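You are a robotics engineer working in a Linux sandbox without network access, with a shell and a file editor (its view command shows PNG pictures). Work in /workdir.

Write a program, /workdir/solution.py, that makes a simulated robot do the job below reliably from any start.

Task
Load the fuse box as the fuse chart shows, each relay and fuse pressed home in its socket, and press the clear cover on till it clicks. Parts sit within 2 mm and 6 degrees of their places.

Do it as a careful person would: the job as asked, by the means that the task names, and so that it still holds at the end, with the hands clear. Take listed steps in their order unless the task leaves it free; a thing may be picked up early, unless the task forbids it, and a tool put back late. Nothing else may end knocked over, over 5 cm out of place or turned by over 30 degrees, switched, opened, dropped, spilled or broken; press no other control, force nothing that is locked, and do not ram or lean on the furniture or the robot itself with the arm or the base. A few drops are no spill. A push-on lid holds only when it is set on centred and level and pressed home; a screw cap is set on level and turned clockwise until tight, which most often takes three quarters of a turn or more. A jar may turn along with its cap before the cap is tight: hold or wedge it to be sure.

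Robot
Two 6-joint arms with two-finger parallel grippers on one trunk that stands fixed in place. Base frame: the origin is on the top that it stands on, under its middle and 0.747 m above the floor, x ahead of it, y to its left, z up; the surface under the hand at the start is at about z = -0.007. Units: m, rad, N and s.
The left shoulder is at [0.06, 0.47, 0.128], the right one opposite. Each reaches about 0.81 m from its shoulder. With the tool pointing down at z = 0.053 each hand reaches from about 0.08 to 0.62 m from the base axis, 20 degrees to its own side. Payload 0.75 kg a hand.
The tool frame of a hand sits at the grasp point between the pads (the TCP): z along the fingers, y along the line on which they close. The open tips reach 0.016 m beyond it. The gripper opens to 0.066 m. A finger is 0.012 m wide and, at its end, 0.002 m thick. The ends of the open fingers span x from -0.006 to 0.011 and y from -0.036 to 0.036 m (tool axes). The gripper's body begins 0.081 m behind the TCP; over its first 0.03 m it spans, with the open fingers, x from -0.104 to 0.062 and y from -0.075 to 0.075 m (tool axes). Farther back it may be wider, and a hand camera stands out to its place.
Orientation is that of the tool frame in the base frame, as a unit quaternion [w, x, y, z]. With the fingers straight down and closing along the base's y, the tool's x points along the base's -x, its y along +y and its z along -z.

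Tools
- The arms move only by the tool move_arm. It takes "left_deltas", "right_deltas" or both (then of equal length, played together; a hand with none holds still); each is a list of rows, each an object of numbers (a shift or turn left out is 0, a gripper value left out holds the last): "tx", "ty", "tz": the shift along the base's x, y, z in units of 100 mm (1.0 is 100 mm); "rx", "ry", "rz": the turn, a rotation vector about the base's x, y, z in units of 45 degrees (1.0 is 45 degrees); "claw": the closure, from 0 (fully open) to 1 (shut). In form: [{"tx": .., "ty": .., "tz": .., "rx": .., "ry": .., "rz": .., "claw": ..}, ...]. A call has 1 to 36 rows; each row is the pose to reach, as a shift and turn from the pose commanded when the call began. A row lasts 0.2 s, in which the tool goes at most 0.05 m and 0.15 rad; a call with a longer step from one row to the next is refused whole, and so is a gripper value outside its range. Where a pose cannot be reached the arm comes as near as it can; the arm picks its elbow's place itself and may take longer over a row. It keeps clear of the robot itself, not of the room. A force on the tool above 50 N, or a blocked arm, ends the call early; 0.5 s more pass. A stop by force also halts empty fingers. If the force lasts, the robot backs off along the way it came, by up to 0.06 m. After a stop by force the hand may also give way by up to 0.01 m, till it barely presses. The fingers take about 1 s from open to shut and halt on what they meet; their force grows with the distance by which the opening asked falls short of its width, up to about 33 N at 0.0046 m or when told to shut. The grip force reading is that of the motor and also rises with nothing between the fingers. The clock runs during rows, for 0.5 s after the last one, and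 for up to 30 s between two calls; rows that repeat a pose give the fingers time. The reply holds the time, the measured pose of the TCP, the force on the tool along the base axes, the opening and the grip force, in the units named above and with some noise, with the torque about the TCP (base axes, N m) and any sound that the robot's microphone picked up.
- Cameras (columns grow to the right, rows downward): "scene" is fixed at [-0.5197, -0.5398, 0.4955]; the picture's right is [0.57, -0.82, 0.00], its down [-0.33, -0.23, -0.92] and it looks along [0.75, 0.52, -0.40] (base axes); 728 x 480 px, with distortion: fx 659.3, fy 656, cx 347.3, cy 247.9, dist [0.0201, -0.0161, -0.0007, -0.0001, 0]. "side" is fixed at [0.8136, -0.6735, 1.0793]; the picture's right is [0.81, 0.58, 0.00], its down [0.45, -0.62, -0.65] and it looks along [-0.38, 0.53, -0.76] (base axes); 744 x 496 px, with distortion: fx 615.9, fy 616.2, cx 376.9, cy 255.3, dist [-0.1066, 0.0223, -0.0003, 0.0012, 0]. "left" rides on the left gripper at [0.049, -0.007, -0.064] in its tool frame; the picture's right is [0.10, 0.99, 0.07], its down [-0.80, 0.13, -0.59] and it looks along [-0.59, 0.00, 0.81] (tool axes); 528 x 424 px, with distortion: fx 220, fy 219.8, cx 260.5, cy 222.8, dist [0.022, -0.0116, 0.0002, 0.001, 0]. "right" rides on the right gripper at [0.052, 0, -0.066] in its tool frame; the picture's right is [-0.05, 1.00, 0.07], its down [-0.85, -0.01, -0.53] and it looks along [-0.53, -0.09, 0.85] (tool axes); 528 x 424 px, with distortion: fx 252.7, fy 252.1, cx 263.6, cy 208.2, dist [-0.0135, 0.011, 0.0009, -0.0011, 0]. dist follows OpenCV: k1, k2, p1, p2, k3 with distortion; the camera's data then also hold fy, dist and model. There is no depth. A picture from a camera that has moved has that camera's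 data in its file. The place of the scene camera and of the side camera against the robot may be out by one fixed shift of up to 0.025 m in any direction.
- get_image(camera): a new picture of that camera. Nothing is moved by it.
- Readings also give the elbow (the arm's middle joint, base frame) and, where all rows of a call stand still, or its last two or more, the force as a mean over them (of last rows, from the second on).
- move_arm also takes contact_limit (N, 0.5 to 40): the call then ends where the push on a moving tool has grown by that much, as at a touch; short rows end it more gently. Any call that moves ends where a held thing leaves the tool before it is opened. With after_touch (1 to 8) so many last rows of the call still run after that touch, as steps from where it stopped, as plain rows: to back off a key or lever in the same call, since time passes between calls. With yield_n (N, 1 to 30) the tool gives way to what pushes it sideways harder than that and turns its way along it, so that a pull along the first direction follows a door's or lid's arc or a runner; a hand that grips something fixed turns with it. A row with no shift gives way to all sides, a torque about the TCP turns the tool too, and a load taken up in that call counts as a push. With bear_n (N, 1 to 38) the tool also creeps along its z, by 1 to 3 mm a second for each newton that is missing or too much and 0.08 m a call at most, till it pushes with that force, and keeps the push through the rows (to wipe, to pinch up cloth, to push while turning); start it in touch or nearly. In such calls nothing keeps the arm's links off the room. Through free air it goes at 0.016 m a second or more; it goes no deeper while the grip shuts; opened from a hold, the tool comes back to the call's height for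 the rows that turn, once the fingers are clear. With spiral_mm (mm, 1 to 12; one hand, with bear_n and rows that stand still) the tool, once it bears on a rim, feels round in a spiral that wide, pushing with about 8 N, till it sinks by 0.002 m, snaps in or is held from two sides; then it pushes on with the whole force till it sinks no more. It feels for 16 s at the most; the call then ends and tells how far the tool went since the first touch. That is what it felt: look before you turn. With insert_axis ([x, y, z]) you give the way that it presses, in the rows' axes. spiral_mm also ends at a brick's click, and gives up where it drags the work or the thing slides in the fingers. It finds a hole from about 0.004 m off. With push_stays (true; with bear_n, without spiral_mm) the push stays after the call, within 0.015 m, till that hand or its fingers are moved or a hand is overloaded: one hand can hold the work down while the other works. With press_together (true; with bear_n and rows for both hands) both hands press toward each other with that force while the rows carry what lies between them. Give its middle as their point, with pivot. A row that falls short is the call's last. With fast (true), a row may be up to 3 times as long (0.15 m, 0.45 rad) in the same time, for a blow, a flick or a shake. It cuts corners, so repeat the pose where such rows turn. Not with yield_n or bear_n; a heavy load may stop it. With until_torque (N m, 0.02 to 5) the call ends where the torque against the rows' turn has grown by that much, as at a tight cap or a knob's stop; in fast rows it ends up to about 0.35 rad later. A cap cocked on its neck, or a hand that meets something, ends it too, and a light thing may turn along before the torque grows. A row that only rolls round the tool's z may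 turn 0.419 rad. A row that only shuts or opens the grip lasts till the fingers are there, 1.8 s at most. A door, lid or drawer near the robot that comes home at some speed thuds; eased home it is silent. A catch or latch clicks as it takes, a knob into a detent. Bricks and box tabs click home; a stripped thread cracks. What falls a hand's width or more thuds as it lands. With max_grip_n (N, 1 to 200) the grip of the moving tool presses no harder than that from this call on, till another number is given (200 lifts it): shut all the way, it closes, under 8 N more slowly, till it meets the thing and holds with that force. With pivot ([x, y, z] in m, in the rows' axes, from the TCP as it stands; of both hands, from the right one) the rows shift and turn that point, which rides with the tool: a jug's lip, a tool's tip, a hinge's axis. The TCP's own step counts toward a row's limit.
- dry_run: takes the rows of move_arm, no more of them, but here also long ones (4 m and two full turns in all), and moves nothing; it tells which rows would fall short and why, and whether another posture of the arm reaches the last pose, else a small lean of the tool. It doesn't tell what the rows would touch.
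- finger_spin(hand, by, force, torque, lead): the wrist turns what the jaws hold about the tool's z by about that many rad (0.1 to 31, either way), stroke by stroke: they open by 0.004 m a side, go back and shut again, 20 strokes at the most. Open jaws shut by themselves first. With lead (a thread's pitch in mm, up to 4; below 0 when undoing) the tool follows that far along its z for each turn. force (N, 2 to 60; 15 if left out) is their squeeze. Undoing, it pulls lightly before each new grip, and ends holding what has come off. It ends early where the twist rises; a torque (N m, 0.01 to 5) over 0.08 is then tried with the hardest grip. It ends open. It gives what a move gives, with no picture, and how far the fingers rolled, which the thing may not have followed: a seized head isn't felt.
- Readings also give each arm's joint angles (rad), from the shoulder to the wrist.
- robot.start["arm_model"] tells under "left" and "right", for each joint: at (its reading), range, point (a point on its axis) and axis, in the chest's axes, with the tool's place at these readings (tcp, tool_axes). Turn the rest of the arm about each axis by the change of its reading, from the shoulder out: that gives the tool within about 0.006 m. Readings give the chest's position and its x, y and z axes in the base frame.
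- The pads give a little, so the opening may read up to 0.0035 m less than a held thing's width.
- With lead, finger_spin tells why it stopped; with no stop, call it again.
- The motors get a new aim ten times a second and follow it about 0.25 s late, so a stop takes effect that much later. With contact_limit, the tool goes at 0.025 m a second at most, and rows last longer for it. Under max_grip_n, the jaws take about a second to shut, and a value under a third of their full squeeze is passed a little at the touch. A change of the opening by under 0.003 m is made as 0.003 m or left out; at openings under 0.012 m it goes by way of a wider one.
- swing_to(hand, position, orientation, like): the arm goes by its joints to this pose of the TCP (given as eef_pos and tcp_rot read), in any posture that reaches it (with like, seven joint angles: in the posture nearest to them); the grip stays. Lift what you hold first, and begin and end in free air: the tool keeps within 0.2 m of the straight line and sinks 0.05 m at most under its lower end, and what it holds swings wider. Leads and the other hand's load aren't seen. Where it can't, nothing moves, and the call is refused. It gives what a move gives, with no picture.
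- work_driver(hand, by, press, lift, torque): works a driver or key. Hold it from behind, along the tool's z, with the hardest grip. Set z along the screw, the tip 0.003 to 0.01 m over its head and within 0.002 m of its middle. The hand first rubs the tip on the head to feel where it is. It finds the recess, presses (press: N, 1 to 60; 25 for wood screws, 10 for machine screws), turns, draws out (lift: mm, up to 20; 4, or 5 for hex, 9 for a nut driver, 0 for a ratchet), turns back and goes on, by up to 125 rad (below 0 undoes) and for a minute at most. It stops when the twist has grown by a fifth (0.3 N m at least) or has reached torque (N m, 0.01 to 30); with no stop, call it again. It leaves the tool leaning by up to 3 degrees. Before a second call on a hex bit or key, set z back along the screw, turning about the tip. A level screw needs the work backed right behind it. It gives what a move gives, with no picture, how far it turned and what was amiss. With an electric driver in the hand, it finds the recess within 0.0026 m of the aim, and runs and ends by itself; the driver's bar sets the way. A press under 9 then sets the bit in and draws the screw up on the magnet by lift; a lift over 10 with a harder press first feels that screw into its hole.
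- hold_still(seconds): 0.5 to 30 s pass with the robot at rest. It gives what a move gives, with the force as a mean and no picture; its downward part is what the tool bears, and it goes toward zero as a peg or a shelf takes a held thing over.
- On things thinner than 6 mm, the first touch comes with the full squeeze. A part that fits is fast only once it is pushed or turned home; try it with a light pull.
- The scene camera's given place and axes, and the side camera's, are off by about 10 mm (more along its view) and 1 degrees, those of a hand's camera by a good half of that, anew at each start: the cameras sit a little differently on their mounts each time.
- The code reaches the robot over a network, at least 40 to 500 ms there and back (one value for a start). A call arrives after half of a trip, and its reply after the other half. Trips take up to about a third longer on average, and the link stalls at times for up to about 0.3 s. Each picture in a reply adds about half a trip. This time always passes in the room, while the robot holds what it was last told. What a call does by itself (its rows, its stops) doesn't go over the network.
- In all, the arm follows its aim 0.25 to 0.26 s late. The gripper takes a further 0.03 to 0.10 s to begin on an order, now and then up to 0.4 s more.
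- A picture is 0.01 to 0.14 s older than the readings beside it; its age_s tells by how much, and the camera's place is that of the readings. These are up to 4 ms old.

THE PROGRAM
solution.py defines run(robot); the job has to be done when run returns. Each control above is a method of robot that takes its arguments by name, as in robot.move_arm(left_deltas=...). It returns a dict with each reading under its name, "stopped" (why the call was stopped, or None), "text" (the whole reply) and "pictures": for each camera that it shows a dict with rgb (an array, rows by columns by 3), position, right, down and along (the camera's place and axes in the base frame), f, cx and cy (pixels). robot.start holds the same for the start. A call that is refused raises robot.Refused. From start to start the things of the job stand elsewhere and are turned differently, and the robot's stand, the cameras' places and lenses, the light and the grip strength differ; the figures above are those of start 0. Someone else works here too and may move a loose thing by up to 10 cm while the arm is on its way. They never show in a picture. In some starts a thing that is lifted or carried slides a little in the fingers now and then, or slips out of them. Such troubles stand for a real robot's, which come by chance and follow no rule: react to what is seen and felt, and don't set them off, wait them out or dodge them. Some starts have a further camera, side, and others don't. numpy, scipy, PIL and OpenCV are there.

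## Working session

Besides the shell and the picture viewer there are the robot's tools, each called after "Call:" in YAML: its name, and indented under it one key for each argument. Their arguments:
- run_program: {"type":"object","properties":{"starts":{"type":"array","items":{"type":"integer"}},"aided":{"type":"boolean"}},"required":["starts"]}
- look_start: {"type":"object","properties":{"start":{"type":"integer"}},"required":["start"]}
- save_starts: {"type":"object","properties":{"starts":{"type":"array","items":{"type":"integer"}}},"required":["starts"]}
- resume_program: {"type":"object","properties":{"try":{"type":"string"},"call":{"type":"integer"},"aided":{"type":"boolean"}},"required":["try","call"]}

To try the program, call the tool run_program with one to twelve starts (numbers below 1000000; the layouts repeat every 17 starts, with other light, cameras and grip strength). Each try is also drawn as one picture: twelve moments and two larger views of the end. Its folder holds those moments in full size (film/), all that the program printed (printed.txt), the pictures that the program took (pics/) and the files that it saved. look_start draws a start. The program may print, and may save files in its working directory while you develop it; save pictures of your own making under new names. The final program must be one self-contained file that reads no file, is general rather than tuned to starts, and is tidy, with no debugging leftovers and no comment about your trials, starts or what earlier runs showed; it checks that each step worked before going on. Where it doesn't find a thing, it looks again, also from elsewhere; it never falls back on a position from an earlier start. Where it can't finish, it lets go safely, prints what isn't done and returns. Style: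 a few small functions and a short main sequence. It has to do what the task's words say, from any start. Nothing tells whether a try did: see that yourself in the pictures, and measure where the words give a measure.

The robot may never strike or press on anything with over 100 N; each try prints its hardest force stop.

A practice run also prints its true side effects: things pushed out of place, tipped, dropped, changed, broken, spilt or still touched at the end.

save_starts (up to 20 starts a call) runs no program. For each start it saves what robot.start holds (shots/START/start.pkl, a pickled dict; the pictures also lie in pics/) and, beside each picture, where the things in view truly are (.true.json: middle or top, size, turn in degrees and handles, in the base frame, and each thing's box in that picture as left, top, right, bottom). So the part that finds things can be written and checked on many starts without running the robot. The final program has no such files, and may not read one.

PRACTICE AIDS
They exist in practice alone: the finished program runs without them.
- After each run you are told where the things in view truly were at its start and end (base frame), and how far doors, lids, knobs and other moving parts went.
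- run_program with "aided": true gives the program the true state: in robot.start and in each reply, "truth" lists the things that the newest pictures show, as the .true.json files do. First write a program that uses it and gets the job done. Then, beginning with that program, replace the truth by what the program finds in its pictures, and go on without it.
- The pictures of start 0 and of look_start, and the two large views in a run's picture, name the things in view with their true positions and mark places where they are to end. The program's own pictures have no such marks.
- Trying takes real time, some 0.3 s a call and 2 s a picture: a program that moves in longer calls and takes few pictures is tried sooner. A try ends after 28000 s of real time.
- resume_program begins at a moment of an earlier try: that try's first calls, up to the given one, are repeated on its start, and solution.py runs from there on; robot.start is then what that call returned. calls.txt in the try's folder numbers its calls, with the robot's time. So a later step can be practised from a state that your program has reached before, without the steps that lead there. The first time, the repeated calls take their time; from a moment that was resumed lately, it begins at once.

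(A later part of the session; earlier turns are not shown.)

```bash
cd /workdir && cat src/a_geometry.py src/b_arm.py src/d_room.py
```

```text
"""Loads the fuse box as its chart shows and presses the cover on.

Lengths are in metres and angles in radians; a pose is a 4 x 4 matrix in the base frame.
"""
from collections import namedtuple
from contextlib import contextmanager, suppress
from dataclasses import dataclass
from functools import lru_cache
from itertools import product

import cv2
import numpy as np
from numpy.linalg import inv, norm
from scipy import ndimage
from scipy.optimize import least_squares, linear_sum_assignment
from scipy.spatial import KDTree
from scipy.spatial.transform import Rotation

MM = 0.001
X, Y, Z = np.eye(3)


class Trouble(Exception):
    """A step did not work out."""


# ---------------------------------------------------------------- geometry

def pose(place=(0, 0, 0), turn=(0, 0, 0)):
    """The pose at a place, turned by a rotation vector."""
    T = np.eye(4)
    T[:3, :3] = cv2.Rodrigues(np.array(turn, float))[0]
    T[:3, 3] = place
    return T


def spin(axis, angle):
    return pose(turn=axis * angle)


def turn_of(T):
    return Rotation.from_matrix(T[:3, :3]).as_rotvec()


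def carry(T, points):
    return points @ T[:3, :3].T + T[:3, 3]


def nudged(T, step):
    """The pose shifted by step[:3] and turned in place by step[3:]."""
    return pose(T[:3, 3] + step[:3], step[3:6]) @ pose(-T[:3, 3]) @ T


def unit(v):
    return v / (norm(v, axis=-1, keepdims=True) + 1e-12)


def heading(v):
    return np.arctan2(v[1], v[0])


def lattice(low, high, step):
    """Points that fill a block, its faces included."""
    axes = [np.linspace(a, b, int(np.ceil(abs(b - a) / step)) + 1) for a, b in zip(low, high)]
    return np.array(list(product(*axes)))


# ---------------------------------------------------------------- the arm's build

UPPER_ARM, BEND = np.hypot(0.05955, 0.3), np.arctan2(0.05955, 0.3)
FOREARM, HAND = 0.3, 0.1998
JOINT_LOW = np.array([-3.05, -1.81, 0.42, -3.05, 0.2, -3.05])
JOINT_HIGH = np.array([3.05, 1.22, 3.1, 3.05, 2.19, 3.05])
DOWN = spin(Y, np.pi)
OPEN = 0.0661


def shoulder(side):
    return np.array([0.06, 0.47 * side, 0.1282])


def links(side, q):
    """The frames of the six joints and of the tool; side is 1 on the left and -1 on the right."""
    steps = [pose(shoulder(side), Z * q[0]), spin(Y, q[1] + BEND),
             pose(Z * UPPER_ARM, Y * (q[2] - BEND - np.pi / 2)), pose(X * FOREARM, X * q[3]),
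             spin(Y, q[4]), spin(X, q[5]), pose(X * HAND, Y * np.pi / 2)]
    for i in range(1, 7):
        steps[i] = steps[i - 1] @ steps[i]
    return steps


def joints_for(side, T):
    """The joint angles for a tool pose, or NaN where it is too far."""
    wrist = T[:3, 3] - HAND * T[:3, 2] - shoulder(side)
    d = norm(wrist)
    if not 0.05 < d < UPPER_ARM + FOREARM:
        return np.full(6, np.nan)
    lift = np.arccos(wrist[2] / d) - BEND - np.arccos((UPPER_ARM**2 + d**2 - FOREARM**2) / (2 * UPPER_ARM * d))
    elbow = BEND + np.arccos((d**2 - UPPER_ARM**2 - FOREARM**2) / (2 * UPPER_ARM * FOREARM))
    M = spin(Y, np.pi / 2 - lift - elbow) @ spin(Z, -heading(wrist)) @ T @ spin(Y, -np.pi / 2)
    return np.array([heading(wrist), lift, elbow, np.arctan2(M[1, 0], -M[2, 0]),
                     np.arccos(np.clip(M[0, 0], -1, 1)), np.arctan2(M[0, 1], M[0, 2])])


def jacobian(side, q, point=(0, 0, 0)):
    """How a point of the tool shifts (three rows) and turns (three rows) with each joint."""
    frames = links(side, q)
    at = carry(frames[6], np.array(point))
    axes = [F[:3, k] for F, k in zip(frames, (2, 1, 1, 0, 1, 0))]
    return np.array([np.r_[np.cross(a, at - F[:3, 3]), a] for a, F in zip(axes, frames)]).T


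def log(*what): print(*[w.round(1) if isinstance(w, np.ndarray) else round(w, 2) if isinstance(w, float) else w for w in what], file=open('log.txt', 'a'))  # DEV
# ---------------------------------------------------------------- moving an arm

SAG = np.array([0, 0.038, 0.033, 0.1, 0.03, 0])
DRAG = np.array([0.005, 0.012, 0.007, 0.004, 0.003, 0.006])
STIFFNESS = np.array([150, 330, 260, 60, 70, 10])


def between(side, a, b, pace=1.0):
    """Rows from one set of joint angles to another, at a share of the full speed."""
    poses = [links(side, q)[6] for q in np.linspace(a, b, 9)]
    steps = [inv(S) @ T for S, T in zip(poses, poses[1:])]
    rows = max(max(norm(S[:3, 3]) / 0.047, norm(turn_of(S)) / 0.142) * 8 for S in steps)
    return list(np.linspace(a, b, int(max(rows, abs(b - a).max() / 0.2) / pace) + 2)[1:])


class Arm:
    """One arm: what it was told, what it reads, what it holds, and how its readings and camera are off."""

    def __init__(self, robot, name):
        self.robot, self.name, self.reply = robot, name, robot.start
        self.side = 1 if name == "left" else -1
        self.told, self.heard = self.read(), ""
        self.other = self.load = self.held = self.last_seen = None
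        self.stated_mount = inv(self.read_pose()) @ camera_pose(robot.start["pictures"][name])
        self.mount, self.offsets, self.shift = self.stated_mount, np.zeros(6), np.zeros(3)
        self.gain, self.table = np.ones(3), None

    def reading(self, what):
        return np.array(self.reply[f"{self.name}_{what}"])

    def width(self):
        return float(self.reading("gripper_width"))

    def read_pose(self):
        return pose(self.reading("eef_pos"), Rotation.from_quat(np.roll(self.reading("tcp_rot"), -1)).as_rotvec())

    def read(self):
        return joints_for(self.side, self.read_pose())

    def place(self, q=None):
        """The true pose of the tool at these joint readings, or now."""
        return pose(self.shift) @ links(self.side, (self.read() if q is None else q) + self.offsets)[6]

    def solve(self, T):
        """The joint readings at which the tool truly has this pose."""
        return joints_for(self.side, pose(-self.shift) @ T) - self.offsets

    def reaches(self, T, spare=0.06):
        q = self.solve(T)
        return np.all((JOINT_LOW + spare < q) & (q < JOINT_HIGH - spare))

    def sag(self, q):
        return SAG * jacobian(self.side, q, -0.1 * Z)[2]

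    def reset(self):
        """Tells the arm outright to stay where it is, so that later rows start from a known command."""
        self.told = self.read() + self.sag(self.read())
        T = links(self.side, self.told)[6]
        with suppress(self.robot.Refused):
            self.reply = self.robot.swing_to(
                hand=self.name, position=T[:3, 3].tolist(), like=self.reading("joint angles").tolist(),
                orientation=np.roll(Rotation.from_matrix(T[:3, :3]).as_quat(), 1).tolist())

    def rows(self, path, width=None):
        start = links(self.side, self.told)[6]
        claw = {} if width is None else {"claw": float(np.clip(1 - width / OPEN, 0, 1))}
        poses = [links(self.side, q)[6] for q in path]
        deltas = [np.r_[(T - start)[:3, 3] * 10, turn_of(T @ inv(start)) * 4 / np.pi].tolist() for T in poses]
        return {f"{self.name}_deltas": [dict(zip(("tx", "ty", "tz", "rx", "ry", "rz"), d)) | claw for d in deltas]}

    def play(self, goals, pace=1.0, width=None):
        """Commands the joints through these angles."""
        path = [q for a, b in zip([self.told, *goals], goals) for q in between(self.side, a, b, pace)]
        while path:
            now, path = path[:36], path[36:]
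            self.reply = self.robot.move_arm(**self.rows(now, width))
            self.told, self.heard = now[-1], self.heard + str(self.reply.get("heard", ""))
            if self.reply["stopped"] or "out of reach" in self.reply["text"]:
                log('  STOP', self.reply["stopped"], [l for l in self.reply['text'].split('\n') if 'reach' in l])  # DEV
                why = self.reply["stopped"] or norm((self.place() - self.place(self.told))[:3, 3]) > 0.025 and "out of reach"
                for arm in (self, self.other):
                    arm.reset()
                if why:
                    raise Trouble(f"the {self.name} arm stopped: {why}")

    def glide(self, T, pace=0.3, push=0):
        """Goes straight to a nearby pose, past the joints' sag and friction, and then bears down by so many newtons."""
        now, start = self.read(), self.place()
        step = np.r_[(T - start)[:3, 3], turn_of(T @ inv(start))]
        poses = [nudged(start, step * t) for t in np.linspace(0.1, 1, int(norm(step[:3]) / 0.013) + 2)]
        if not all(self.reaches(P, -0.05) for P in poses):
            raise Trouble(f"the {self.name} arm does not reach there")
        path = [self.solve(P) for P in poses]
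        way = np.tanh((path[-1] - now) / 0.001)
        lag = np.clip(self.told - now - self.sag(now), -2 * DRAG, 2 * DRAG)
        goals = [q + self.sag(q) + lag + way * np.maximum(DRAG - lag * np.sign(way), 0) for q in path]
        self.play(goals + [goals[-1] - push * jacobian(self.side, path[-1], 0.012 * Z)[2] / STIFFNESS], pace)

    def swung(self, q, height):
        """Joint angles that put the tool so much higher by a turn of the shoulder alone."""
        return q + np.eye(6)[1] * height / jacobian(self.side, q)[2, 1]

    def dip(self, depth):
        """Sinks by the shoulder alone, so that the other joints stay stuck and the tool keeps its aim."""
        goal = (self.told + self.read() + self.sag(self.read())) / 2
        goal[1] = (self.swung(self.read(), -depth) + self.sag(self.read()) + DRAG)[1]
        self.play([goal, goal], 0.2)

    def relax(self):
        """Stops pushing."""
        self.play([self.read() + self.sag(self.read())])

    def hone(self, T, within):
        """Goes to a nearby pose and corrects until it is met within so many millimetres, or the tool stands on something."""
        points = np.zeros((1, 3)) if self.load is None else carry(self.held, self.load.corners[0])
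        for step, slack in enumerate(np.geomspace(1, 2.6, 9) * MM):
            if norm(carry(self.place() - T, points) / within, axis=1).mean() > slack:
                if step == 6:
                    self.reset()
                self.glide(T)
                log('    hone', (self.place() - T)[:3, 3] * 1e3, self.reading("contact_force"))  # DEV
                if self.reading("contact_force")[2] > 18:
                    return self.relax()

    def grip(self, width):
        self.play([self.told], width=width)

    def clicked(self):
        return "snap" in self.heard or "click" in self.heard

    def look(self, *others):
        """A picture, in which the fingers of other arms may show."""
        return View(self, self.robot.get_image(camera=self.name)["pictures"][self.name], others)


# ---------------------------------------------------------------- pictures

def camera_pose(picture):
    axes = np.column_stack([picture["right"], picture["down"], picture["along"]])
    return pose(picture["position"], Rotation.from_matrix(axes).as_rotvec())


class View:
    """A hand camera's picture, freed of distortion, and the joint readings it was taken at."""

    def __init__(self, arm, picture, others=()):
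        self.arm, self.width, self.labels = arm, arm.width(), None
        self.others = [(other.place(), other.width()) for other in others]
        self.q = joints_for(arm.side, camera_pose(picture) @ inv(arm.stated_mount))
        self.K = np.array([[picture["f"], 0, picture["cx"]], [0, picture.get("fy", picture["f"]), picture["cy"]], Z])
        self.size = picture["rgb"].shape[1::-1]
        maps = cv2.initUndistortRectifyMap(self.K, np.array(picture.get("dist", np.zeros(5))), None, self.K,
                                           self.size, cv2.CV_32F)
        self.rgb = cv2.remap(picture["rgb"], *maps, cv2.INTER_LANCZOS4, borderMode=cv2.BORDER_REPLICATE)
        self.locate()

    def locate(self):
        self.T = self.arm.place(self.q) @ self.arm.mount
        return self

    def pixels(self, points, T=None):
        """Where points show in the picture; those behind the camera land far outside."""
        T = self.T if T is None else T
        p = (points - T[:3, 3]) @ T[:3, :3]
        return p[..., :2] / np.maximum(p[..., 2:], 1e-4) * self.K[[0, 1], [0, 1]] + self.K[:2, 2]

    def inside(self, uv, margin=2):
        return np.all((uv > margin) & (uv < np.array(self.size) - 1 - margin), -1)


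def sample(image, uv, how=cv2.INTER_LINEAR):
    """The picture's values at a table of pixel places."""
    return cv2.remap(image, np.clip(uv, -99, 9999).astype(np.float32), None, how)


def edges_near(view, image, points, along, outward, reach):
    """For points on a thing's edges: where the picture falls off outward, the edge normals, and the contrast."""
    uv = view.pixels(points)
    normal = unit((view.pixels(points + along * 1e-4) - uv)[:, ::-1] * [1, -1])
    normal *= np.sign(((view.pixels(points + outward * 1e-4) - uv) * normal).sum(1))[:, None]
    steps = np.arange(-reach - 1, reach + 1.01, 0.5)
    profile = sample(image, uv[:, None] + steps[:, None] * normal[:, None], cv2.INTER_CUBIC)
    fall = profile[:, :-2] - profile[:, 2:]
    if fall.ndim == 3:
        fall = norm(fall, axis=2)
    k = (fall[:, 1:-1] * np.exp(-0.5 * (steps[2:-2] / reach)**2)).argmax(1) + 1
    a, b, c = (fall[np.arange(len(k)), k + i] for i in (-1, 0, 1))
    found = steps[k + 1] + np.clip(0.25 * (a - c) / np.minimum(a - 2 * b + c, -1e-6), -1, 1)
    return uv + found[:, None] * normal, normal, b * ((b >= a) & (b >= c) & view.inside(uv, reach + 2))


# ---------------------------------------------------------------- keeping clear

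CELL, CORNER, CELLS = 2 * MM, np.array([-0.2, -0.7]), (550, 700)
GRID = CORNER + np.moveaxis(np.indices(CELLS), 0, 2) * CELL
HAND_POINTS = np.vstack([lattice(*block, 17) for block in (
    ((-25, -75, -100), (25, 75, -75)), ((42, -16, -92), (62, 16, -72)),
    ((-106, -22, -130), (-25, 22, -100)), ((-33, -33, -235), (33, 33, -100)))]) * MM
FOREARM_POINTS = lattice((-300, -35, -35), (0, 35, 35), 35) * MM


def cell_of(points):
    index = np.clip(np.rint((points[..., :2] - CORNER) / CELL).astype(int), 0, np.subtract(CELLS, 1))
    return index[..., 0], index[..., 1]


@lru_cache
def finger_points(width):
    """Points of the room that the fingers take, which flares more than their pads."""
    ups = np.r_[0:40:3, 44:80:6] * MM
    return np.array([finger_point(*p, flare=0.44) for p in product((-1, 1), [width], ups, np.linspace(0, 1, 5), (0, 0.5, 1))])


def front_points(arm, width=None):
    """Points of the fingers, as they are or at another opening, and of what they hold."""
    load = [] if arm.load is None else [*arm.load.corners, arm.load.edges[0], arm.load.patches[0]]
    return np.vstack([finger_points(arm.width() if width is None else width), *(carry(arm.held, points) for points in load)])


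def arm_points(arm, q, front):
    frames = links(arm.side, q + arm.offsets)
    return arm.shift + np.vstack([carry(frames[3], FOREARM_POINTS), carry(frames[6], HAND_POINTS), carry(frames[6], front)])


def raised(T, height):
    return pose(Z * height) @ T


def parked(arm):
    return pose((0.27, 0.47 * arm.side, 0.2)) @ DOWN


def slant(bearing, lean):
    """The unit vector that leans from straight up toward a bearing."""
    return np.array([np.cos(bearing) * np.sin(lean), np.sin(bearing) * np.sin(lean), np.cos(lean)])


SLANTS = [Z] + [slant(*np.radians(a)) for a in product(range(0, 360, 20), (10, 20, 30, 40, 50))]


def unseen_heights():
    """What has to be reckoned with before the table has been looked over."""
    radius = norm(GRID, axis=2)
    return 0.09 + np.clip((radius - 0.57) * 1.8, 0, 0.22) + 0.4 * (radius < 0.04)


class Space:
    """Where an arm may go, given a map of heights."""

    def __init__(self, heights):
        self.maps = {aside: cv2.dilate(np.float32(heights), cv2.getStructuringElement(cv2.MORPH_ELLIPSE, (aside + 1,) * 2))
                     for aside in (0, 2, 4, 10)}

    def beside(self, arm):
        """The same for the other arm, while this one stays where it is."""
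        points, heights = arm_points(arm, arm.read(), front_points(arm)), np.full(CELLS, -1.0)
        np.maximum.at(heights, cell_of(points), points[:, 2])
        return Space(np.maximum(ndimage.maximum_filter(heights, 19), self.maps[0]))

    def gap(self, points, aside=10):
        """The least height of these points over all that is within so many millimetres of them sideways."""
        return (points[..., 2] - self.maps[aside][cell_of(points)]).min()

    def clearance(self, arm, q, front=HAND_POINTS[:1]):
        return self.gap(arm_points(arm, q, front))

    def admits(self, arm, T, front=HAND_POINTS[:1], gap=0.006):
        return arm.reaches(T) and self.clearance(arm, arm.solve(T), front) > gap

    def hides(self, thing, camera):
        return self.gap(np.linspace(carry(thing.T, thing.centre), camera[:3, 3], 40)[3:], 2) < 0

    def above(self, arm, T, front):
        """The nearest pose over this one that is free to travel from, or else the highest that the arm reaches."""
        poses = [raised(T, z) for z in (0.035, 0.05, 0.07, 0.09, 0.11)]
        poses = [P for P in poses if arm.reaches(P) and abs(arm.solve(P) - arm.solve(T)).max() < 0.8] or [T]
        return next((P for P in poses if self.admits(arm, P, front, 0.018)), poses[-1])

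    def opens_upward(self, arm, T, front):
        return self.admits(arm, self.above(arm, T, front), front, 0.018)

    def route(self, arm, T, front):
        """Joint angles that lead to a pose by the lowest free way, or None."""
        low = self.clearance(arm, arm.read(), front) < 0.01
        start, goal = arm.solve(self.above(arm, arm.place(), front)) if low else arm.read(), arm.solve(T)
        folded = [np.r_[q[0], arm.solve(parked(arm))[1:5], q[5]] for q in (start, (start + goal) / 2, goal)]
        stretched = [np.r_[q[:4], 0.35, q[5]] for q in (start, goal)]
        need = np.clip(self.clearance(arm, goal, front), 0.007, 0.02)
        for via, lift in product(([], folded[1:2], folded[::2], stretched), (0, 0.08, 0.17, 0.3, 0.45)):
            up = -lift * np.eye(6)[1]
            stops = [start + up, *via, goal + up, goal] if lift else [*via, goal]
            path = [start] + [q for a, b in zip([start, *stops], stops) for q in between(arm.side, a, b, 0.4)]
            gaps = np.minimum([self.clearance(arm, q, front) for q in path], need)
            if np.all(gaps > np.maximum.accumulate(gaps) - 0.003):
                return [start] * int(low) + stops

    def travel(self, arm, T, width=None):
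        stops = self.route(arm, T, front_points(arm, width))
        if stops is None:
            raise Trouble(f"no free way for the {arm.name} arm")
        goals = [q + arm.sag(q) + DRAG * np.tanh((q - last) / 0.003) for last, q in zip([arm.read(), *stops], stops)]
        arm.play(goals + goals[-1:], width=width)

    def allows(self, arm, *poses, width=None):
        """Whether there is a way through these poses on which the arm also keeps clear of its own base."""
        stops = self.route(arm, poses[0], front_points(arm, width))
        if stops is None or norm((carry(poses[-1], HAND_POINTS) - shoulder(arm.side))[:, :2], axis=1).min() > 0.18:
            return stops is not None
        nearer = pose(0.008 * unit(shoulder(arm.side) * (1, 1, -1) - poses[-1][:3, 3])) @ poses[-1]
        stops += [arm.solve(T) for T in (*poses[1:], nearer)]
        path = [q for a, b in zip([arm.told, *stops], stops) for q in between(arm.side, a, b, 3)]
        text = arm.robot.dry_run(**arm.rows(path[:36]))["text"]
        if "fall short" in text: log('dry')  # DEV
        return "fall short" not in text

    def look(self, arm, target, distance, wish=Z, roll=0, ways=SLANTS):
        """A picture of a target, as nearly from the wished way and with the wished wrist roll as can be."""
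        options = sorted(product(ways, (0, -0.6, 0.6, -1.2, 1.2, -2, 2), (1, 1.25, 1.5)),
                         key=lambda o: norm(o[0] - wish) + 0.3 * abs(o[1]) + o[2])
        for way, more, farther in options:
            T = (pose(target + way * distance * farther, unit(np.cross(Z, way)) * np.arccos(way[2]))
                 @ spin(Z, heading(target - shoulder(arm.side)) + roll + more) @ DOWN @ spin(Y, 0.19) @ pose(-arm.mount[:3, 3]))
            if self.admits(arm, T, finger_points(OPEN), 0.022) and self.allows(arm, T, width=OPEN):
                self.travel(arm, T, OPEN)
                return arm.look()
        raise Trouble("no free place to look from")
```

```bash
cd /workdir && cat src/e_parts.py
```

```text
# ---------------------------------------------------------------- colours

LABELS = ["hidden", "other", "table", "tint", "black", "grey", "white", "warm", "green", "blue"]
TONES = {"red": 15, "orange": 34, "tan": 44, "yellow": 62}  # hue in degrees plus 20 times the saturation


def hue_of(rgb):
    """Hue in degrees, saturation and brightness."""
    r, g, b = np.moveaxis(rgb, -1, 0)
    x, y, value = r - (g + b) / 2, 0.866 * (g - b), np.maximum(np.maximum(r, g), b)
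    return np.degrees(np.arctan2(y, x)), np.hypot(x, y) / (value + 15), value


def paint(view, bodies):
    """The pixels that convex bodies cover."""
    image = np.zeros(view.rgb.shape[:2], np.uint8)
    for points in bodies:
        cv2.fillConvexPoly(image, cv2.convexHull(np.int32(view.pixels(points).round())), 1)
    return image


def unhidden(view, margin=3):
    """The pixels that the fingers leave free."""
    tool, bodies = view.arm.place(view.q), []
    for (T, width), side in product([(tool, view.width), *view.others], (-1, 1)):
        blade = [finger_point(side, width + MM, *p) for p in product((0, 0.03, 0.07), (0, 1), (0, 1))]
        root = blade[4:] + [(0.033, side * 0.15, -0.04), (-0.03, side * 0.15, -0.06)] * (T is tool)
        bodies += [carry(T, np.array(blade)), carry(T, np.array(root))]
    return cv2.dilate(paint(view, bodies), np.ones((2 * margin + 1,) * 2)) == 0


def colours_at(views, points):
    """The colours that the pictures show at these points."""
    return np.vstack([sample(v.rgb, v.pixels(points[None]))[sample(np.uint8(unhidden(v)), v.pixels(points[None])) > 0]
                      * v.arm.gain for v in views])


def balance_colours(arm, views, box, scale):
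    """Sets the camera's gain by the sockets' grey, and notes the table's colour."""
    tops = np.array([middle + X * x for _, _, middle in SOCKETS[:5] for x in (-6, 0, 6)]) * MM * scale
    arm.gain = np.float32(arm.gain * (145, 148, 155) / np.median(colours_at(views, carry(box, tops)), 0))
    around = colours_at(views, lattice((0.1, -0.4, box[2, 3]), (0.45, 0.4, box[2, 3]), 0.01))
    arm.table = np.median(around[(around[:, 1] > 1.15 * around[:, 0]) & (around[:, 1] > 95)], 0)


def labels_of(view):
    """Names the colour of each pixel."""
    if view.labels is None:
        hue, strength, value = hue_of(view.rgb * view.arm.gain)
        table_hue, table_strength, table_value = hue_of(view.arm.table)
        greenish = abs(hue % 360 - table_hue % 360) < 30
        tests = {"hidden": ~unhidden(view),
                 "black": (value < 42) | (value < 112) & (strength * (value + 15) < 16),
                 "warm": (strength > 0.22) & (-25 < hue) & (hue < 75),
                 "blue": (strength > 0.27) & (-160 < hue) & (hue < -115),
                 "green": (abs(hue - 138) < 22) & (strength * value > table_strength * table_value
                                                   + np.where(value > 1.22 * table_value, 8, 22)),
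                 "tint": greenish & (value < 0.7 * table_value),
                 "table": greenish & (strength > 0.62 * table_strength),
                 "white": (strength > 0.03) & (abs(hue - 40) < 60),
                 "grey": strength < 0.16}
        view.labels = np.select(list(tests.values()), list(map(LABELS.index, tests)), LABELS.index("other")).astype(np.uint8)
    return view.labels


def label_for(colour):
    return "warm" if colour in TONES else colour


def labels_at(view, points):
    return sample(labels_of(view), view.pixels(points), cv2.INTER_NEAREST)


# ---------------------------------------------------------------- things in pictures

def worth(rest=-1, **scores):
    """What each colour counts where a block should show."""
    return np.array([({"hidden": 0} | scores).get(name, rest) for name in LABELS], np.float32)


class Shape:
    """A thing as upright blocks, each given by x, y, foot, width, depth and height in mm, and by its colours."""

    def __init__(self, blocks, scale):
        numbers = np.array([block[:6] for block in blocks]) * MM * scale
        self.halves, self.worths = numbers[:, 3:] / 2, np.array([block[6] for block in blocks])
        self.middles = numbers[:, :3] + self.halves * Z
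        self.corners = self.middles[:, None] + self.halves[:, None] * list(product((-1, 1), repeat=3))
        self.T, self.seated, self.home, self.opaque = None, False, False, self.worths.min(1) < 0
        self.alike = np.all(self.worths[:, None] == self.worths, 2)
        self.patches, self.edges = ([np.array(c) for c in zip(*rows)] for rows in (self.list_patches(), self.list_edges()))

    def list_patches(self):
        """Small pieces of the outer surface: middle, normal times area, and block."""
        for (block, half), axis, s in product(enumerate(self.halves), np.eye(3), (-1, 1)):
            counts = np.where(axis, 1, np.ceil(half * 5.5 / self.halves.max())).astype(int)
            area = 4 * half.prod() / (half @ axis) / counts.prod()
            for index in np.ndindex(*counts * (half[axis == 0].min() > MM / 2)):
                middle = self.middles[block] + half * ((2 * np.array(index) + 1) / counts - 1 + s * axis)
                if not np.all(abs(middle + s * axis * 1e-5 - self.middles) < self.halves, 1).any():
                    yield middle, s * axis * area, block

    def list_edges(self):
        """Points on the edges, with the way along, the way outward and the block."""
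        for (block, half), k, a, b in product(enumerate(self.halves), range(3), (-1, 1), (-1, 1)):
            along, u, v = np.roll(np.eye(3), -k, 0)
            count = int(half[k] * 16 / min(self.halves.max(), 0.04))
            for t in (np.arange(count) - (count - 1) / 2) * 1.5 / max(count, 1):
                yield self.middles[block] + half * (a * u + b * v + t * along), along, a * u + b * v, block

    def likeness(self, views, turns, places):
        """How well the pictures' colours suit each of many poses, about 1 for the right one."""
        points, normals, blocks = self.patches
        points, normals = points @ turns.transpose(0, 2, 1) + places[:, None], normals @ turns.transpose(0, 2, 1)
        total = 0
        for view in views:
            area = np.maximum(normals @ unit(view.T[:3, 3] - places[0]), 0)
            total = total + (area * self.worths[blocks, labels_at(view, points)]).sum(1)
        return total / len(views) / (0.33 * norm(self.patches[1], axis=1).sum())

    def crossings(self, view, T, points):
        """Which blocks lie on the lines of sight to points in the thing's frame, and which of them in front."""
        to_eye = unit(carry(inv(T), view.T[:3, 3]) - points)[:, None] + 1e-9
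        ends = (self.middles + self.halves * [[[[-1]]], [[[1]]]] - points[:, None]) / to_eye
        enter, leave = ends.min(0).max(2), ends.max(0).min(2)
        return enter < leave, (enter < leave) & (leave > 0)

    def outline(self, view, T):
        """The edge points that stand against another colour in this picture, the ways along and outward."""
        points, along, outward, blocks = self.edges
        crossed, in_front = self.crossings(view, T, points + outward * 0.1 * MM)
        keep = ~np.any(in_front | crossed & self.alike[blocks], 1) & (labels_at(view, carry(T, points)[None])[0] > 0)
        return carry(T, points[keep]), along[keep] @ T[:3, :3].T, outward[keep] @ T[:3, :3].T


class Part(Shape):
    """A relay or fuse: x across its width, z toward its head, the origin where the blades begin."""

    def __init__(self, kind, colour, socket, scale):
        (w, t, h), own, length = BODY[kind], label_for(colour), BLADE[kind][2]
        if kind in ("power", "micro"):
            dark, metal = worth(black=1, tint=0.3, warm=0), worth(warm=2, **{own: 0})
            can = dark if own == "black" else worth(grey=1, other=0, white=-0.5, black=-0.3, warm=-0.3)
            blocks = [(0, 0, 0, w, t, 2.5, dark), (0, 0, 2.5, w - 0.6, t - 1.1, h - 2.5, can)]
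        else:
            shaded = {"tint": 0, "other": 0} if own == "green" else {}
            plastic, metal = worth(grey=-0.5, white=-0.5, **shaded, **{own: 1}), worth(grey=1, white=0.3, other=0, **{own: 0})
            blocks = [(0, 0, 0, w - 0.9, t - 1.2, h - 2, plastic), (0, 0, h - 2, w, t, 2, plastic)]
        super().__init__(blocks + [(x, y, -length, *BLADE[kind], metal) for x, y in BLADE_PLACES[kind]], scale)
        self.name = f"{colour} {kind} {'relay' if kind in ('power', 'micro') else 'fuse'}"
        self.kind, self.colour, self.looks, self.socket = kind, colour, (kind, own), pose(socket * MM * scale)
        self.size, self.blade = np.array(BODY[kind]) * MM * scale, length * MM * scale
        self.centre, self.tone, self.compared = Z * self.size[2] / 2, TONES.get(colour, 0), colour not in TONES

    def tone_in(self, views, T):
        hue, strength, _ = hue_of(colours_at(views, carry(T, self.centre + lattice(-self.size / 4, self.size / 4, 0.002))))
        warm = (strength > 0.22) & (abs(hue - 25) < 50) & (self.colour in TONES)
        return np.median(hue[warm]) + 20 * np.percentile(strength[warm], 80) if warm.any() else 0

    def spill(self, views, T):
        """The share of the body's surroundings that has its colour."""
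        found = []
        for view in views:
            points, _, outward = self.outline(view, T)
            points = points + 0.1 * self.size[0] * outward
            beside = points[~self.crossings(view, T, carry(inv(T), points))[0].any(1)]
            found.extend(labels_at(view, np.vstack([beside, -Z])[None])[0] == LABELS.index(self.looks[1]))
        return np.mean(found)


LYING = spin(X, np.pi / 2)


def search_pose(shape, views, centre, table):
    """Climbs from many poses around a centre toward the ones that suit the colours best."""
    random = np.random.default_rng(0)
    rests = [(LYING, 12), (spin(X, 0.9), 8), (spin(Y, np.pi / 2), 6), (np.eye(4), 4), (DOWN, 4)]
    turns = np.array([(spin(Z, a) @ rest)[:3, :3] for rest, n in rests for a in np.arange(n) * (2 if n > 4 else 1) * np.pi / n])
    centres, n = np.tile(centre, (len(turns), 1)), 10
    corners = lattice(-shape.size / 2, shape.size / 2, 1)
    for step in np.geomspace(1, 0.12, 14):
        noise = random.normal(size=(len(turns) * n, 6)) * step * (np.arange(len(turns) * n) % n > 0)[:, None]
        turns = Rotation.from_rotvec(noise[:, 3:] * (0.1, 0.1, 0.2)).as_matrix() @ np.repeat(turns, n, 0)
        centres = np.repeat(centres, n, 0) + noise[:, :3] * shape.size[0] * 0.1
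        centres[:, 2] = np.maximum(centres[:, 2], table - MM - (turns[:, 2] @ corners.T).min(1))
        score = shape.likeness(views, turns, centres - turns @ shape.centre) - 0.06 * np.arccos(abs(turns[:, 2, 1]) * 0.9999)
        best = score.reshape(-1, n).argmax(1) + np.arange(0, len(turns), n)
        best = best[np.argsort(-score[best])][:max(4, int(len(best) * 0.8))]
        turns, centres = turns[best], centres[best]
    return [pose(c - R @ shape.centre, turn_of(R)) for R, c in zip(turns, centres)]


def edge_misses(found, T):
    """How many pixels a thing's points lie beside the edges found for them."""
    return np.concatenate([[]] + [((view.pixels(carry(T, points)) - uv) * normal).sum(1) for view, points, uv, normal in found])


def refine_pose(shape, views, T, spread=(0.003, 0.003, 0.003, 0.1, 0.1, 0.1), reaches=(4, 3, 2, 1.5)):
    """Lays the outline onto the pictures' edges; the spread is that of the six nudges, or a matrix of mixed ones.

    Gives the pose and the share of the outline that is found.
    """
    x, moves = np.zeros(6), spread if np.ndim(spread) == 2 else np.diag(spread)
    for reach in reaches:
        now, found, count = nudged(T, moves @ x), [], 0
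        for view in views:
            points, along, outward = shape.outline(view, now)
            if len(points):
                uv, normal, contrast = edges_near(view, np.float32(view.rgb), points, along, outward, reach)
                found.append((view, *(a[contrast > 8] for a in (carry(inv(now), points), uv, normal))))
                count += len(points)
        soft = reach / 4
        x = least_squares(lambda x: np.r_[np.arcsinh(edge_misses(found, nudged(T, moves @ x)) / soft) * soft, x], x, max_nfev=8).x
    T = nudged(T, moves @ x)
    return T, np.sum(abs(edge_misses(found, T)) < 0.7) / max(count, 20)


def likeness(shape, views, T):
    return shape.likeness(views, T[None, :3, :3], T[None, :3, 3])[0]


def best_fit(part, views, guesses, spread):
    """The best of some guesses of a pose after refining, and how sure it is."""
    fits = [refine_pose(part, views, T, spread) for T in guesses]
    return max(((T, (share + likeness(part, views, T)) / 2) for T, share in fits), key=lambda fit: fit[1])


def fit_between_pads(part, view, tool, T):
    """The pose of a part that may have slid and pivoted between the pads of a tool, and how sure it is."""
    shifts = lattice((-6, 0, -6), (6, 0, 6), 3) * MM @ tool[:3, :3].T
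    moves = np.kron(np.eye(2), tool[:3, :3]) * (0.003, 1e-5, 0.003, 1e-4, 0.05, 1e-4)
    return best_fit(part, [view], [pose(shift) @ T for shift in shifts], moves)


def rides_along(first, second, heights):
    """Whether the things on a map of heights around a held one have moved with the hand from one picture to another."""
    arm = first.arm
    T = arm.place(first.q) @ arm.held
    around = lattice(T[:3, 3] - (0.04, 0.04, 0), T[:3, 3] + (0.04, 0.04, 0), MM)[None]
    around[..., 2] = heights[cell_of(around)]
    free = np.uint8(unhidden(first) > cv2.dilate(paint(first, carry(T, arm.load.corners[arm.load.opaque])), np.ones((9, 9))))
    around = around[np.all([sample(free, view.pixels(around)) for view in (first, second)], 0)][None]
    before = sample(first.rgb, first.pixels(around)).ravel()
    moved, stayed = (np.corrcoef(before, sample(second.rgb, view.pixels(around)).ravel())[0, 1] for view in (first, second))
    log('  rides', float(moved), float(stayed))  # DEV
    return moved > stayed


def shift_between(first, second, thing, T, way):
    """How far a held thing, at a pose in one picture, has moved along a way in another, and how well the two match."""
    def features(view):
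        soft = cv2.GaussianBlur(np.sqrt(view.rgb * view.arm.gain), (0, 0), 0.8)
        edges, colourfulness = np.sqrt(1 + norm(cv2.Sobel(soft, -1, 0, 1), axis=2)), soft.std(2) / (soft.mean(2) + 2)
        return [edges, colourfulness] if "fuse" in thing.name else [edges]

    shifts, centre, matches = np.arange(-32, 33) * MM / 4, carry(T, thing.centre), []
    moves = first.pixels(centre + way * shifts[:, None]) - first.pixels(centre)
    for before, after, margin in zip(features(first), features(second), (5, 9)):
        mask = cv2.dilate(paint(first, carry(T, thing.corners[thing.opaque])), np.ones((margin, 3))) & unhidden(first, 0)
        uv = np.argwhere(mask)[None, :30000, ::-1]
        if uv.size < 60:
            return 0, 0
        before, after = sample(before, uv), sample(after, uv + moves[:, None])
        matches.append(unit(after - after.mean(1, keepdims=True)) @ unit(before - before.mean())[0])
    match = np.mean(matches, 0)
    best = np.argmax(match + 0.1 * (abs(shifts) < 0.6 * MM))
    return shifts[best], match[best]


def fit_part(part, views, centre, ground, *guesses):
    """The pose of a part that rests on a map of heights near a centre, and how sure it is, up to about 1."""
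    fits = []
    for T in (*guesses, *search_pose(part, views, centre, ground.min())):
        T, share = refine_pose(part, views, T)
        if abs(T[2, 1]) > np.cos(0.19):
            flat = nudged(T @ pose(part.centre), np.r_[0, 0, 0, np.cross(T[:3, 1], Z) / T[2, 1]]) @ pose(-part.centre)
            flat, flat_share = refine_pose(part, views, flat, (0.003, 0.003, 0.003, 1e-4, 1e-4, 0.1), (2, 1.5))
            T, share = (flat, flat_share) if flat_share > 0.8 * share else (T, share)
        points = carry(T, part.edges[0])
        afloat = np.clip((points[:, 2] - ground[cell_of(points)]).min() - 0.003, 0, 0.01)
        fits.append((T, (share + likeness(part, views, T)) / 2 - 30 * afloat - part.spill(views, T) * ("fuse" in part.name)))
    return max(fits, key=lambda fit: fit[1])
```

```bash
cd /workdir && cat src/g_plan.py; cat ex.py; cat ed.py; cat sm.py
```

```text
# ---------------------------------------------------------------- choosing grips

TIP = finger_point(1, 0, 0, 0.5, 0)
STEEPEST = np.radians(56)
DETOUR = 6  # the cost of setting a part down and taking it anew
HAND_TREE = KDTree(HAND_POINTS)


@dataclass(eq=False)
class Grip:
    """The tool's pose in a thing's frame, and the thing's axis that it closes along."""
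    T: np.ndarray
    width: float
    cost: float
    axis: int


@lru_cache
def grips_on(part):
    """All the ways to pinch a part; shallow, off-centre and lengthwise ones cost more."""
    grips = []
    for axis, angle, flip in product(range(3), np.radians(np.arange(0, 360, 5)), (1, -1)):
        closing, u, v = np.roll(np.eye(3), -axis, 0)
        inward = np.cos(angle) * u + np.sin(angle) * v
        R = np.column_stack([np.cross(flip * closing, inward), flip * closing, inward])
        room = part.size * (0.45, 0.43, 0.25) - abs(R[:, 0]) * 5 * MM
        deepest = np.sign(inward) * np.minimum(abs(inward) * 7 * MM, np.where(abs(inward) > 0.4, room, 1))
        depth = 1 / max(abs(inward) / part.size)
        for back, aside in product((0, 0.22, 0.42), (0, -0.3, 0.3)):
            T = np.eye(4)
            T[:3, :3] = R
            T[:3, 3] = (part.centre + deepest - back * depth * inward + aside * R[:, 0] / max(abs(R[:, 0]) / part.size)
                        - R @ TIP - closing * Z * part.blade / 2)
            cost = 6 * back + 5 * abs(aside) + (0, 1.5, 5)[axis] - 0.4 * R[2, 0]
            grips.append(Grip(T, part.size[axis] + closing[2] * part.blade, cost, axis))
    return grips


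def seat_for(bench, space, arm, part, held, spare=1):
    """The way round in which a part held like this can be stuck into its socket with some room to spare, or None."""
    fingers = finger_points(part.size[abs(held[1, :3]).argmax()] + 0.003)
    for turn in (np.eye(4), spin(Z, np.pi)):
        T = bench.box.T @ part.socket @ turn @ pose(Z * 0.003 * (1 - spare)) @ inv(held)
        if (abs(held[1, 2]) < 0.3 and -T[2, 2] > np.cos(STEEPEST + 0.05 * (1 - spare)) and space.admits(arm, T, gap=0.003)
                and space.gap(carry(T, fingers), 0) > 0 and space.opens_upward(arm, raised(T, part.blade), fingers)):
            return turn
    return None


def finger_gap(points, width):
    """How far points in a tool's frame keep from its fingers."""
    x, out, up = points[:, 0], abs(points[:, 1]) - width / 2, TIP[2] - points[:, 2]
    return np.max([-up, x - 8.5 * MM - 0.27 * up, -x - 1.5 * MM - 0.44 * up, -out, out - MM - 0.3 * up], 0).min()


@lru_cache
def head_grips(part):
    leans = np.cos(np.radians([0, 15, 30]))
    return [grip for grip in grips_on(part) if grip.cost < 3.5 and abs(leans + grip.T[2, 2]).min() < 1e-6]


class Ways:
    """What it takes to get a part from a grip into its socket."""

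    def __init__(self, bench, part):
        self.bench, self.part, self.space = bench, part, bench.space(part)
        self.straight = lru_cache(None)(self.straight)

    def straight(self, arm, grip):
        """The cost of going straight there; a stretched arm costs, and so does a lean, most where the part can pivot."""
        turn = seat_for(self.bench, self.space, arm, self.part, inv(grip.T))
        if turn is None:
            return np.inf
        elbow = arm.solve(self.bench.box.T @ self.part.socket @ turn @ grip.T)[2]
        pivots = 0 if grip.axis else 14 if "fuse" in self.part.name else 4
        return (6 + pivots) * (1 + grip.T[2, 2]) + 4 * max(1.0 - elbow, 0)

    def as_held(self, arm):
        return self.straight(arm, Grip(inv(arm.held), arm.width(), 0, abs(arm.held[1, :3]).argmax()))

    def by_other_hand(self, arm, held, width):
        """The grips with which the other hand can take over a part held like this, with their costs, the best first."""
        options = []
        for grip in head_grips(self.part):
            if abs(grip.T[:3, 1] @ held[1, :3]) < 0.6 and grip.T[:3, 2] @ held[2, :3] < 0.2:
                cost = 0.7 + grip.cost / 3 + self.straight(arm.other, grip)
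                fingers = np.vstack([finger_points(grip.width + spare) for spare in (0, 0.012)])
                if cost < np.inf and (room := finger_gap(carry(held @ grip.T, fingers), width)) > 1.2 * MM:
                    options.append((cost + max(1.8 - room / MM / 2, 0), grip))
        return ((cost, grip) for cost, grip in sorted(options, key=lambda option: option[0])
                if HAND_TREE.query(carry(held @ grip.T, HAND_POINTS), distance_upper_bound=0.022)[0].min() > 1)

    def cost(self, arm, grip):
        second = next(self.by_other_hand(arm, inv(grip.T), grip.width - MM), [np.inf])[0]
        return min(second, self.straight(arm, grip) + max(grip.cost, 0) / 2)


def snugness(space, T, width):
    """What the fingers' nearness to other things costs, and the best opening to come down with."""
    options = []
    for spare, cost in ((0.011, 0), (0.007, 0.8), (0.004, 2.5)):
        points = carry(T, finger_points(width + spare))
        hits = np.clip([-space.gap(points, aside) / MM - 1.5 for aside in (0, 2, 4)], 0, None)
        options.append((cost + np.minimum(hits, 2) @ (2, 1, 0.5) + hits[0], width + spare))
    return min(options)


def choose_grip(bench, part):
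    """The arm, grip and opening to take a part with; worst are those from which it has to be set down again."""
    ways, options, best = Ways(bench, part), [], np.inf
    space = ways.space
    for grip in sorted(grips_on(part), key=lambda grip: grip.cost):
        T = part.T @ grip.T
        for arm in bench.arms:
            if -T[2, 2] > np.cos(STEEPEST) and space.admits(arm, T):
                cost, opening = snugness(space, T, grip.width)
                cost += grip.cost + 1 + T[2, 2] + 3 * abs(T[2, 1]) + 2 * max(1 - arm.solve(T)[2], 0) + 0.2 * bench.whim()
                cost += space.hides(part, T @ arm.mount) + (min(ways.cost(arm, grip), DETOUR) if cost < best else DETOUR)
                options.append((cost, arm, grip, opening))
                best = min(best, cost)
    for cost, arm, grip, opening in sorted(options, key=lambda option: option[0]):
        T, fingers = part.T @ grip.T, finger_points(opening)
        if space.opens_upward(arm, raised(T, 0.01), fingers) and space.allows(arm, space.above(arm, T, fingers), T, width=opening):
            log('  grip', arm.name, 'axis', grip.axis, 'cost', cost, grip.cost, 'lean', np.degrees(np.arccos(-0.99999 * (part.T @ grip.T)[2, 2])), 'B' if grip.T[2, 0] > 0 else 'A', opening * 1e3 - grip.width * 1e3)  # DEV
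            return arm, grip, opening
    raise Trouble(f"the {part.name} cannot be gripped where it lies")


def choose_cover_grip(bench):
    """The arm and grip that carry the cover most upright, and the way round in which it goes on."""
    cover, space = bench.cover, bench.space(bench.cover)
    halves = (np.eye(4), spin(Z, np.pi))
    for lean in np.radians(sorted(range(-40, 41, 5), key=abs)):
        options = []
        for arm, flip, turn in product(bench.arms, halves, halves):
            grip = pose(cover.centre - Z * (0.007 - 0.005 * abs(lean))) @ flip @ spin(Y, lean) @ DOWN @ pose(-TIP)
            ends = [cover.T @ grip, bench.box.T @ cover.socket @ turn @ grip]
            if all(space.admits(arm, T) and arm.reaches(raised(T, 0.09), 0.15) for T in ends):
                options.append((abs(arm.solve(ends[0]) - arm.solve(ends[1])).max(), arm, grip, turn))
        for _, arm, grip, turn in sorted(options, key=lambda option: option[0]):
            if space.allows(arm, raised(cover.T @ grip, 0.05), cover.T @ grip):
                log('  cover grip', arm.name, np.degrees(lean))  # DEV
                return arm, Grip(grip, 0.012 * bench.scale, 0, 1), turn
    raise Trouble("no arm reaches both the cover and the box")


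def choose_meeting(bench, giver, grip):
    """The pose in which to hold a part out for the other hand to take it with a grip, or None."""
    space, taker = bench.space(), giver.other
    places = lattice((0.17, -0.15, 0.12), (0.42, 0.15, 0.22), 0.05) + Y * taker.side * 0.05
    costs = places[:, 2] + 2 * space.maps[10][cell_of(places)] + norm((places - (0.27, 0, 0))[:, :2], axis=1) / 2
    for lean, place, yaw in product((0.25, 0.6), places[np.argsort(costs)], (0, 0.4, -0.4)):
        P = pose(place, Z * (heading(place - shoulder(taker.side)) + yaw)) @ spin(Y, -lean) @ spin(Z, -heading(-giver.held[2]))
        tools = [(arm, P @ T @ pose(-Z * back)) for arm, T in ((giver, inv(giver.held)), (taker, grip.T)) for back in (0, 0.07)]
        if (all(arm.reaches(T, 0.15) and space.admits(arm, T, finger_points(OPEN), 0.025) for arm, T in tools)
                and space.route(*tools[0], front_points(giver)) is not None):
            return P
    return None


def laid_flat(arm, T):
    """Tool poses that set the held part on the table about in a pose, each after the angle by which it is left to tip."""
    for flip, steepest in product((0, np.pi), (0.9, 0.65, 0)):
        tool = T @ spin(Z, flip) @ inv(arm.held)
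        excess = max(np.arccos(np.clip(-tool[2, 2], -1, 1)) - steepest, 0)
        yield excess, nudged(tool, np.r_[0, 0, 0, unit(np.cross(tool[:3, 2], -Z)) * excess])


def roomy(space, arm, T, width):
    """Whether the hand is at ease with its fingers open at a pose on the table."""
    return (0.25 < norm(T[:3, 3] - shoulder(arm.side)) < 0.62 and arm.reaches(raised(T, 0.05), 0.2) and space.admits(arm, T, gap=0.011)
            and space.gap(carry(T, finger_points(width + 0.014)), 10) > -MM)


def choose_rest(bench, arm):
    """Where to set the held part down so that it is easily brought from there to its socket."""
    part, ways = arm.load, Ways(bench, arm.load)
    space, options = ways.space, []
    takers = sorted(((ways.cost(other, grip), other, grip) for grip in grips_on(part) for other in bench.arms
                     if grip.cost < 0.5 and grip.T[1, 2] < -0.69), key=lambda taker: taker[0])
    takers = [taker for taker in takers if taker[0] < 8]
    free = ndimage.distance_transform_edt(bench.bare & FIELD & (space.maps[0] < bench.table + MM))[::15, ::15] * CELL
    spots = np.insert(GRID[::15, ::15][free > 0.03], 2, bench.table + part.size[1] / 2, 1)
    costs = 2 * norm(spots - arm.place()[:3, 3], axis=1) + 5 * norm(spots - bench.box.T[:3, 3], axis=1)
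    costs += [0.1 * bench.whim() - 80 * min(room, 0.05) for room in free[free > 0.03]]
    front = front_points(arm, arm.width() + 0.014)
    for cost, spot in sorted(zip(costs, spots), key=lambda option: option[0]):
        for yaw in np.radians(np.arange(0, 360, 20)) if len(options) < 300 else ():
            T = pose(spot, Z * yaw) @ LYING
            for excess, tool in sorted(laid_flat(arm, T), key=lambda laid: laid[0]):
                tool = raised(tool, bench.table + MM - carry(tool, front)[:, 2].min())
                if roomy(space, arm, tool, arm.width()):
                    onward = next((more for more, other, grip in takers if roomy(space, other, T @ grip.T, grip.width)), 8)
                    options.append((cost + onward + 4 * excess**2 + 0.2 * abs(arm.solve(tool) - arm.read()).max(), tool))
                    break
    for _, tool in sorted(options, key=lambda option: option[0]):
        if space.opens_upward(arm, tool, front) and space.allows(arm, space.above(arm, tool, front), tool):
            return tool
    raise Trouble(f"no place to set the {part.name} down")


"experiment helpers"
import sys; sys.path.insert(0,'/workdir')
from dev import *
from rec import Rec
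import os
BB=[]
def attach(robot,f):
    b=pickle.load(open(f,'rb')); r=Rec(robot); r.n=b.calls; r.G=getattr(b,'G',None)
    for a in b.arms:
        a.robot=r
        if 'left_eef_pos' in robot.start: a.reply=robot.start
    return b,r
def keep(b):
    r=b.arms[0].robot; b.calls=r.n
    for a in b.arms: a.robot=None
    b.fixed=np.float32(b.fixed); b.ground=np.float32(b.ground)
    pickle.dump(b,open('s%d.pkl'%r.n,'wb'))
    for a in b.arms: a.robot=r
def snap(tag,views,shape,T):
    os.makedirs('snaps',exist_ok=True); a=views[0].arm; R=a.robot
    pickle.dump(dict(tag=tag,n=R.n,arm=a.name,views=[{k:(cv2.imencode('.png',x)[1] if k=='rgb' else x) for k,x in v.__dict__.items() if k not in('arm','labels')}|{'hand':v.arm.name} for v in views],name=shape.name,socket=shape.socket,T=T,prior=shape.T,held=a.held,truth=R.truth,G=R.G,box=BB[-1].box.T,seated=[p.seated for p in BB[-1].parts]),open('data.pkl','ab'))
    for k,v in enumerate(views):
        uv=v.pixels(carry(T,shape.corners.reshape(-1,3))); n=int(np.clip(np.ptp(uv,axis=0).max()*1.7,40,420))
        u=(uv.min(0)+uv.max(0))/2
        if n==420: n,u=528,np.array([264,212])
        im=overlay(v,[shape.outline(v,T)[0]],u,(n,n),max(1,320/n))
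        n=getattr(v.arm.robot,'n',0); cv2.putText(im,'%d %s'%(n,tag),(2,16),0,.6,(255,255,0),2); cv2.imwrite('snaps/%04d_%s%d.jpg'%(n,tag,k),im[...,::-1])
core.snap=snap

def true_box(r):
    t=[t for t in r.truth or [] if t['name']=='fuse box']
    return pose(t[0]['centre'][:2]+[t[0]['foot_top_z'][0]],Z*np.radians(t[0]['yaw'])) if t else None
def anchor(b):
    r=b.arms[0].robot
    if true_box(r) is not None: b.G=r.G=b.box.T@inv(true_box(r))
def truly(arm,thing,T):
    r=arm.robot
    if getattr(r,'G',None) is None or not r.truth or isinstance(thing,Cover): return ''
    if not isinstance(thing,Part): return '| box %s'%((inv(T)@r.G@true_box(r))[:3,3]*1e3).round().astype(int) if true_box(r) is not None else ''
    c=Z*(thing.size[2]-thing.blade)/2; t=min(r.truth,key=lambda t:norm(carry(inv(T)@r.G,np.array(t['centre']))-c)); d=carry(inv(T)@r.G,np.array(t['centre']))-c
    return '| true %s tilt %d/%d'%((d*1e3).round().astype(int),t['tilt'],np.degrees(np.arccos(T[2,2]))+.5) if norm(d)<.025 else '| none'
core.truly=truly
def full(robot,resume=None,only=None,tries=6,stop=True):
    core.TRIES=tries
    if resume: b,r=attach(robot,resume)
    else:
        r=Rec(robot); b=set_up([Arm(r,h) for h in ('left','right')]); anchor(b); keep(b)
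    things=[*b.parts,b.cover]; BB.append(b); os.system('cp -n /workdir/core.py core_used.py')
    for i in only or range(17):
        p=things[i]
        if not p.home and (i<16 or all(p.home for p in b.parts)):
            bring_home(b,p,load_part if i<16 else load_cover); keep(b)
            if stop and not p.home: break
    finish(b); keep(b); print('time',r.time)
def rep(f,*pairs):
    import glob
    f=glob.glob('/workdir/src/%s_*.py'%f)[0]; s=open(f).read()
    for a,b in zip(pairs[::2],pairs[1::2]):
        if isinstance(a,tuple):
            i=s.index(a[0]); j=s.index(a[1],i+1) if a[1] else len(s); s=s[:i]+b+s[j:]
        else:
            assert s.count(a)==1,(s.count(a),a); s=s.replace(a,b)
    open(f,'w').write(s)
"sm.py run: one line per thing"
import sys,glob,re
for d in sorted(glob.glob('/workdir/runs/%s*'%sys.argv[1])):
    print('==',d.split('/')[-1]); out=[]; last=None
    try: L=open(d+'/log.txt').read().split('\n')
    except FileNotFoundError: continue
    for l in L:
        m=re.match(r'(\w.*?) ([\d.]+) call (\d+)',l)
        if m:
            nm=''.join(w[:3] for w in m[1].split()[:2])
            if nm!=last: out.append('%s@%s '%(nm,m[3]))
            else: out[-1]+='/'
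            last=nm
        elif not out: continue
        elif 'TROUBLE' in l: out[-1]+=' <%s>'%l[10:].replace('the ','')[-34:]
        elif 'STOP' in l: out[-1]+='#'
        elif 'SLID' in l: out[-1]+='~'
        elif l.startswith('  rest'): out[-1]+='r'
        elif l.startswith('  over'): out[-1]+='o'
        elif l.startswith('  taken'): out[-1]+='H'
        elif l.startswith('  again'): out[-1]+='L'
        elif l.startswith('  press'): out[-1]+='P'
        elif l.startswith('  width'): out[-1]+='g'
        elif l.startswith('  push') and 'snap' in l: out[-1]+='!%d'%float(l.split(']')[1].split()[-1])
    print('; '.join(o for o in out if len(sys.argv)>2 or not re.search(r' (gr/)?g(gH)?o!\d+$',o)))
```

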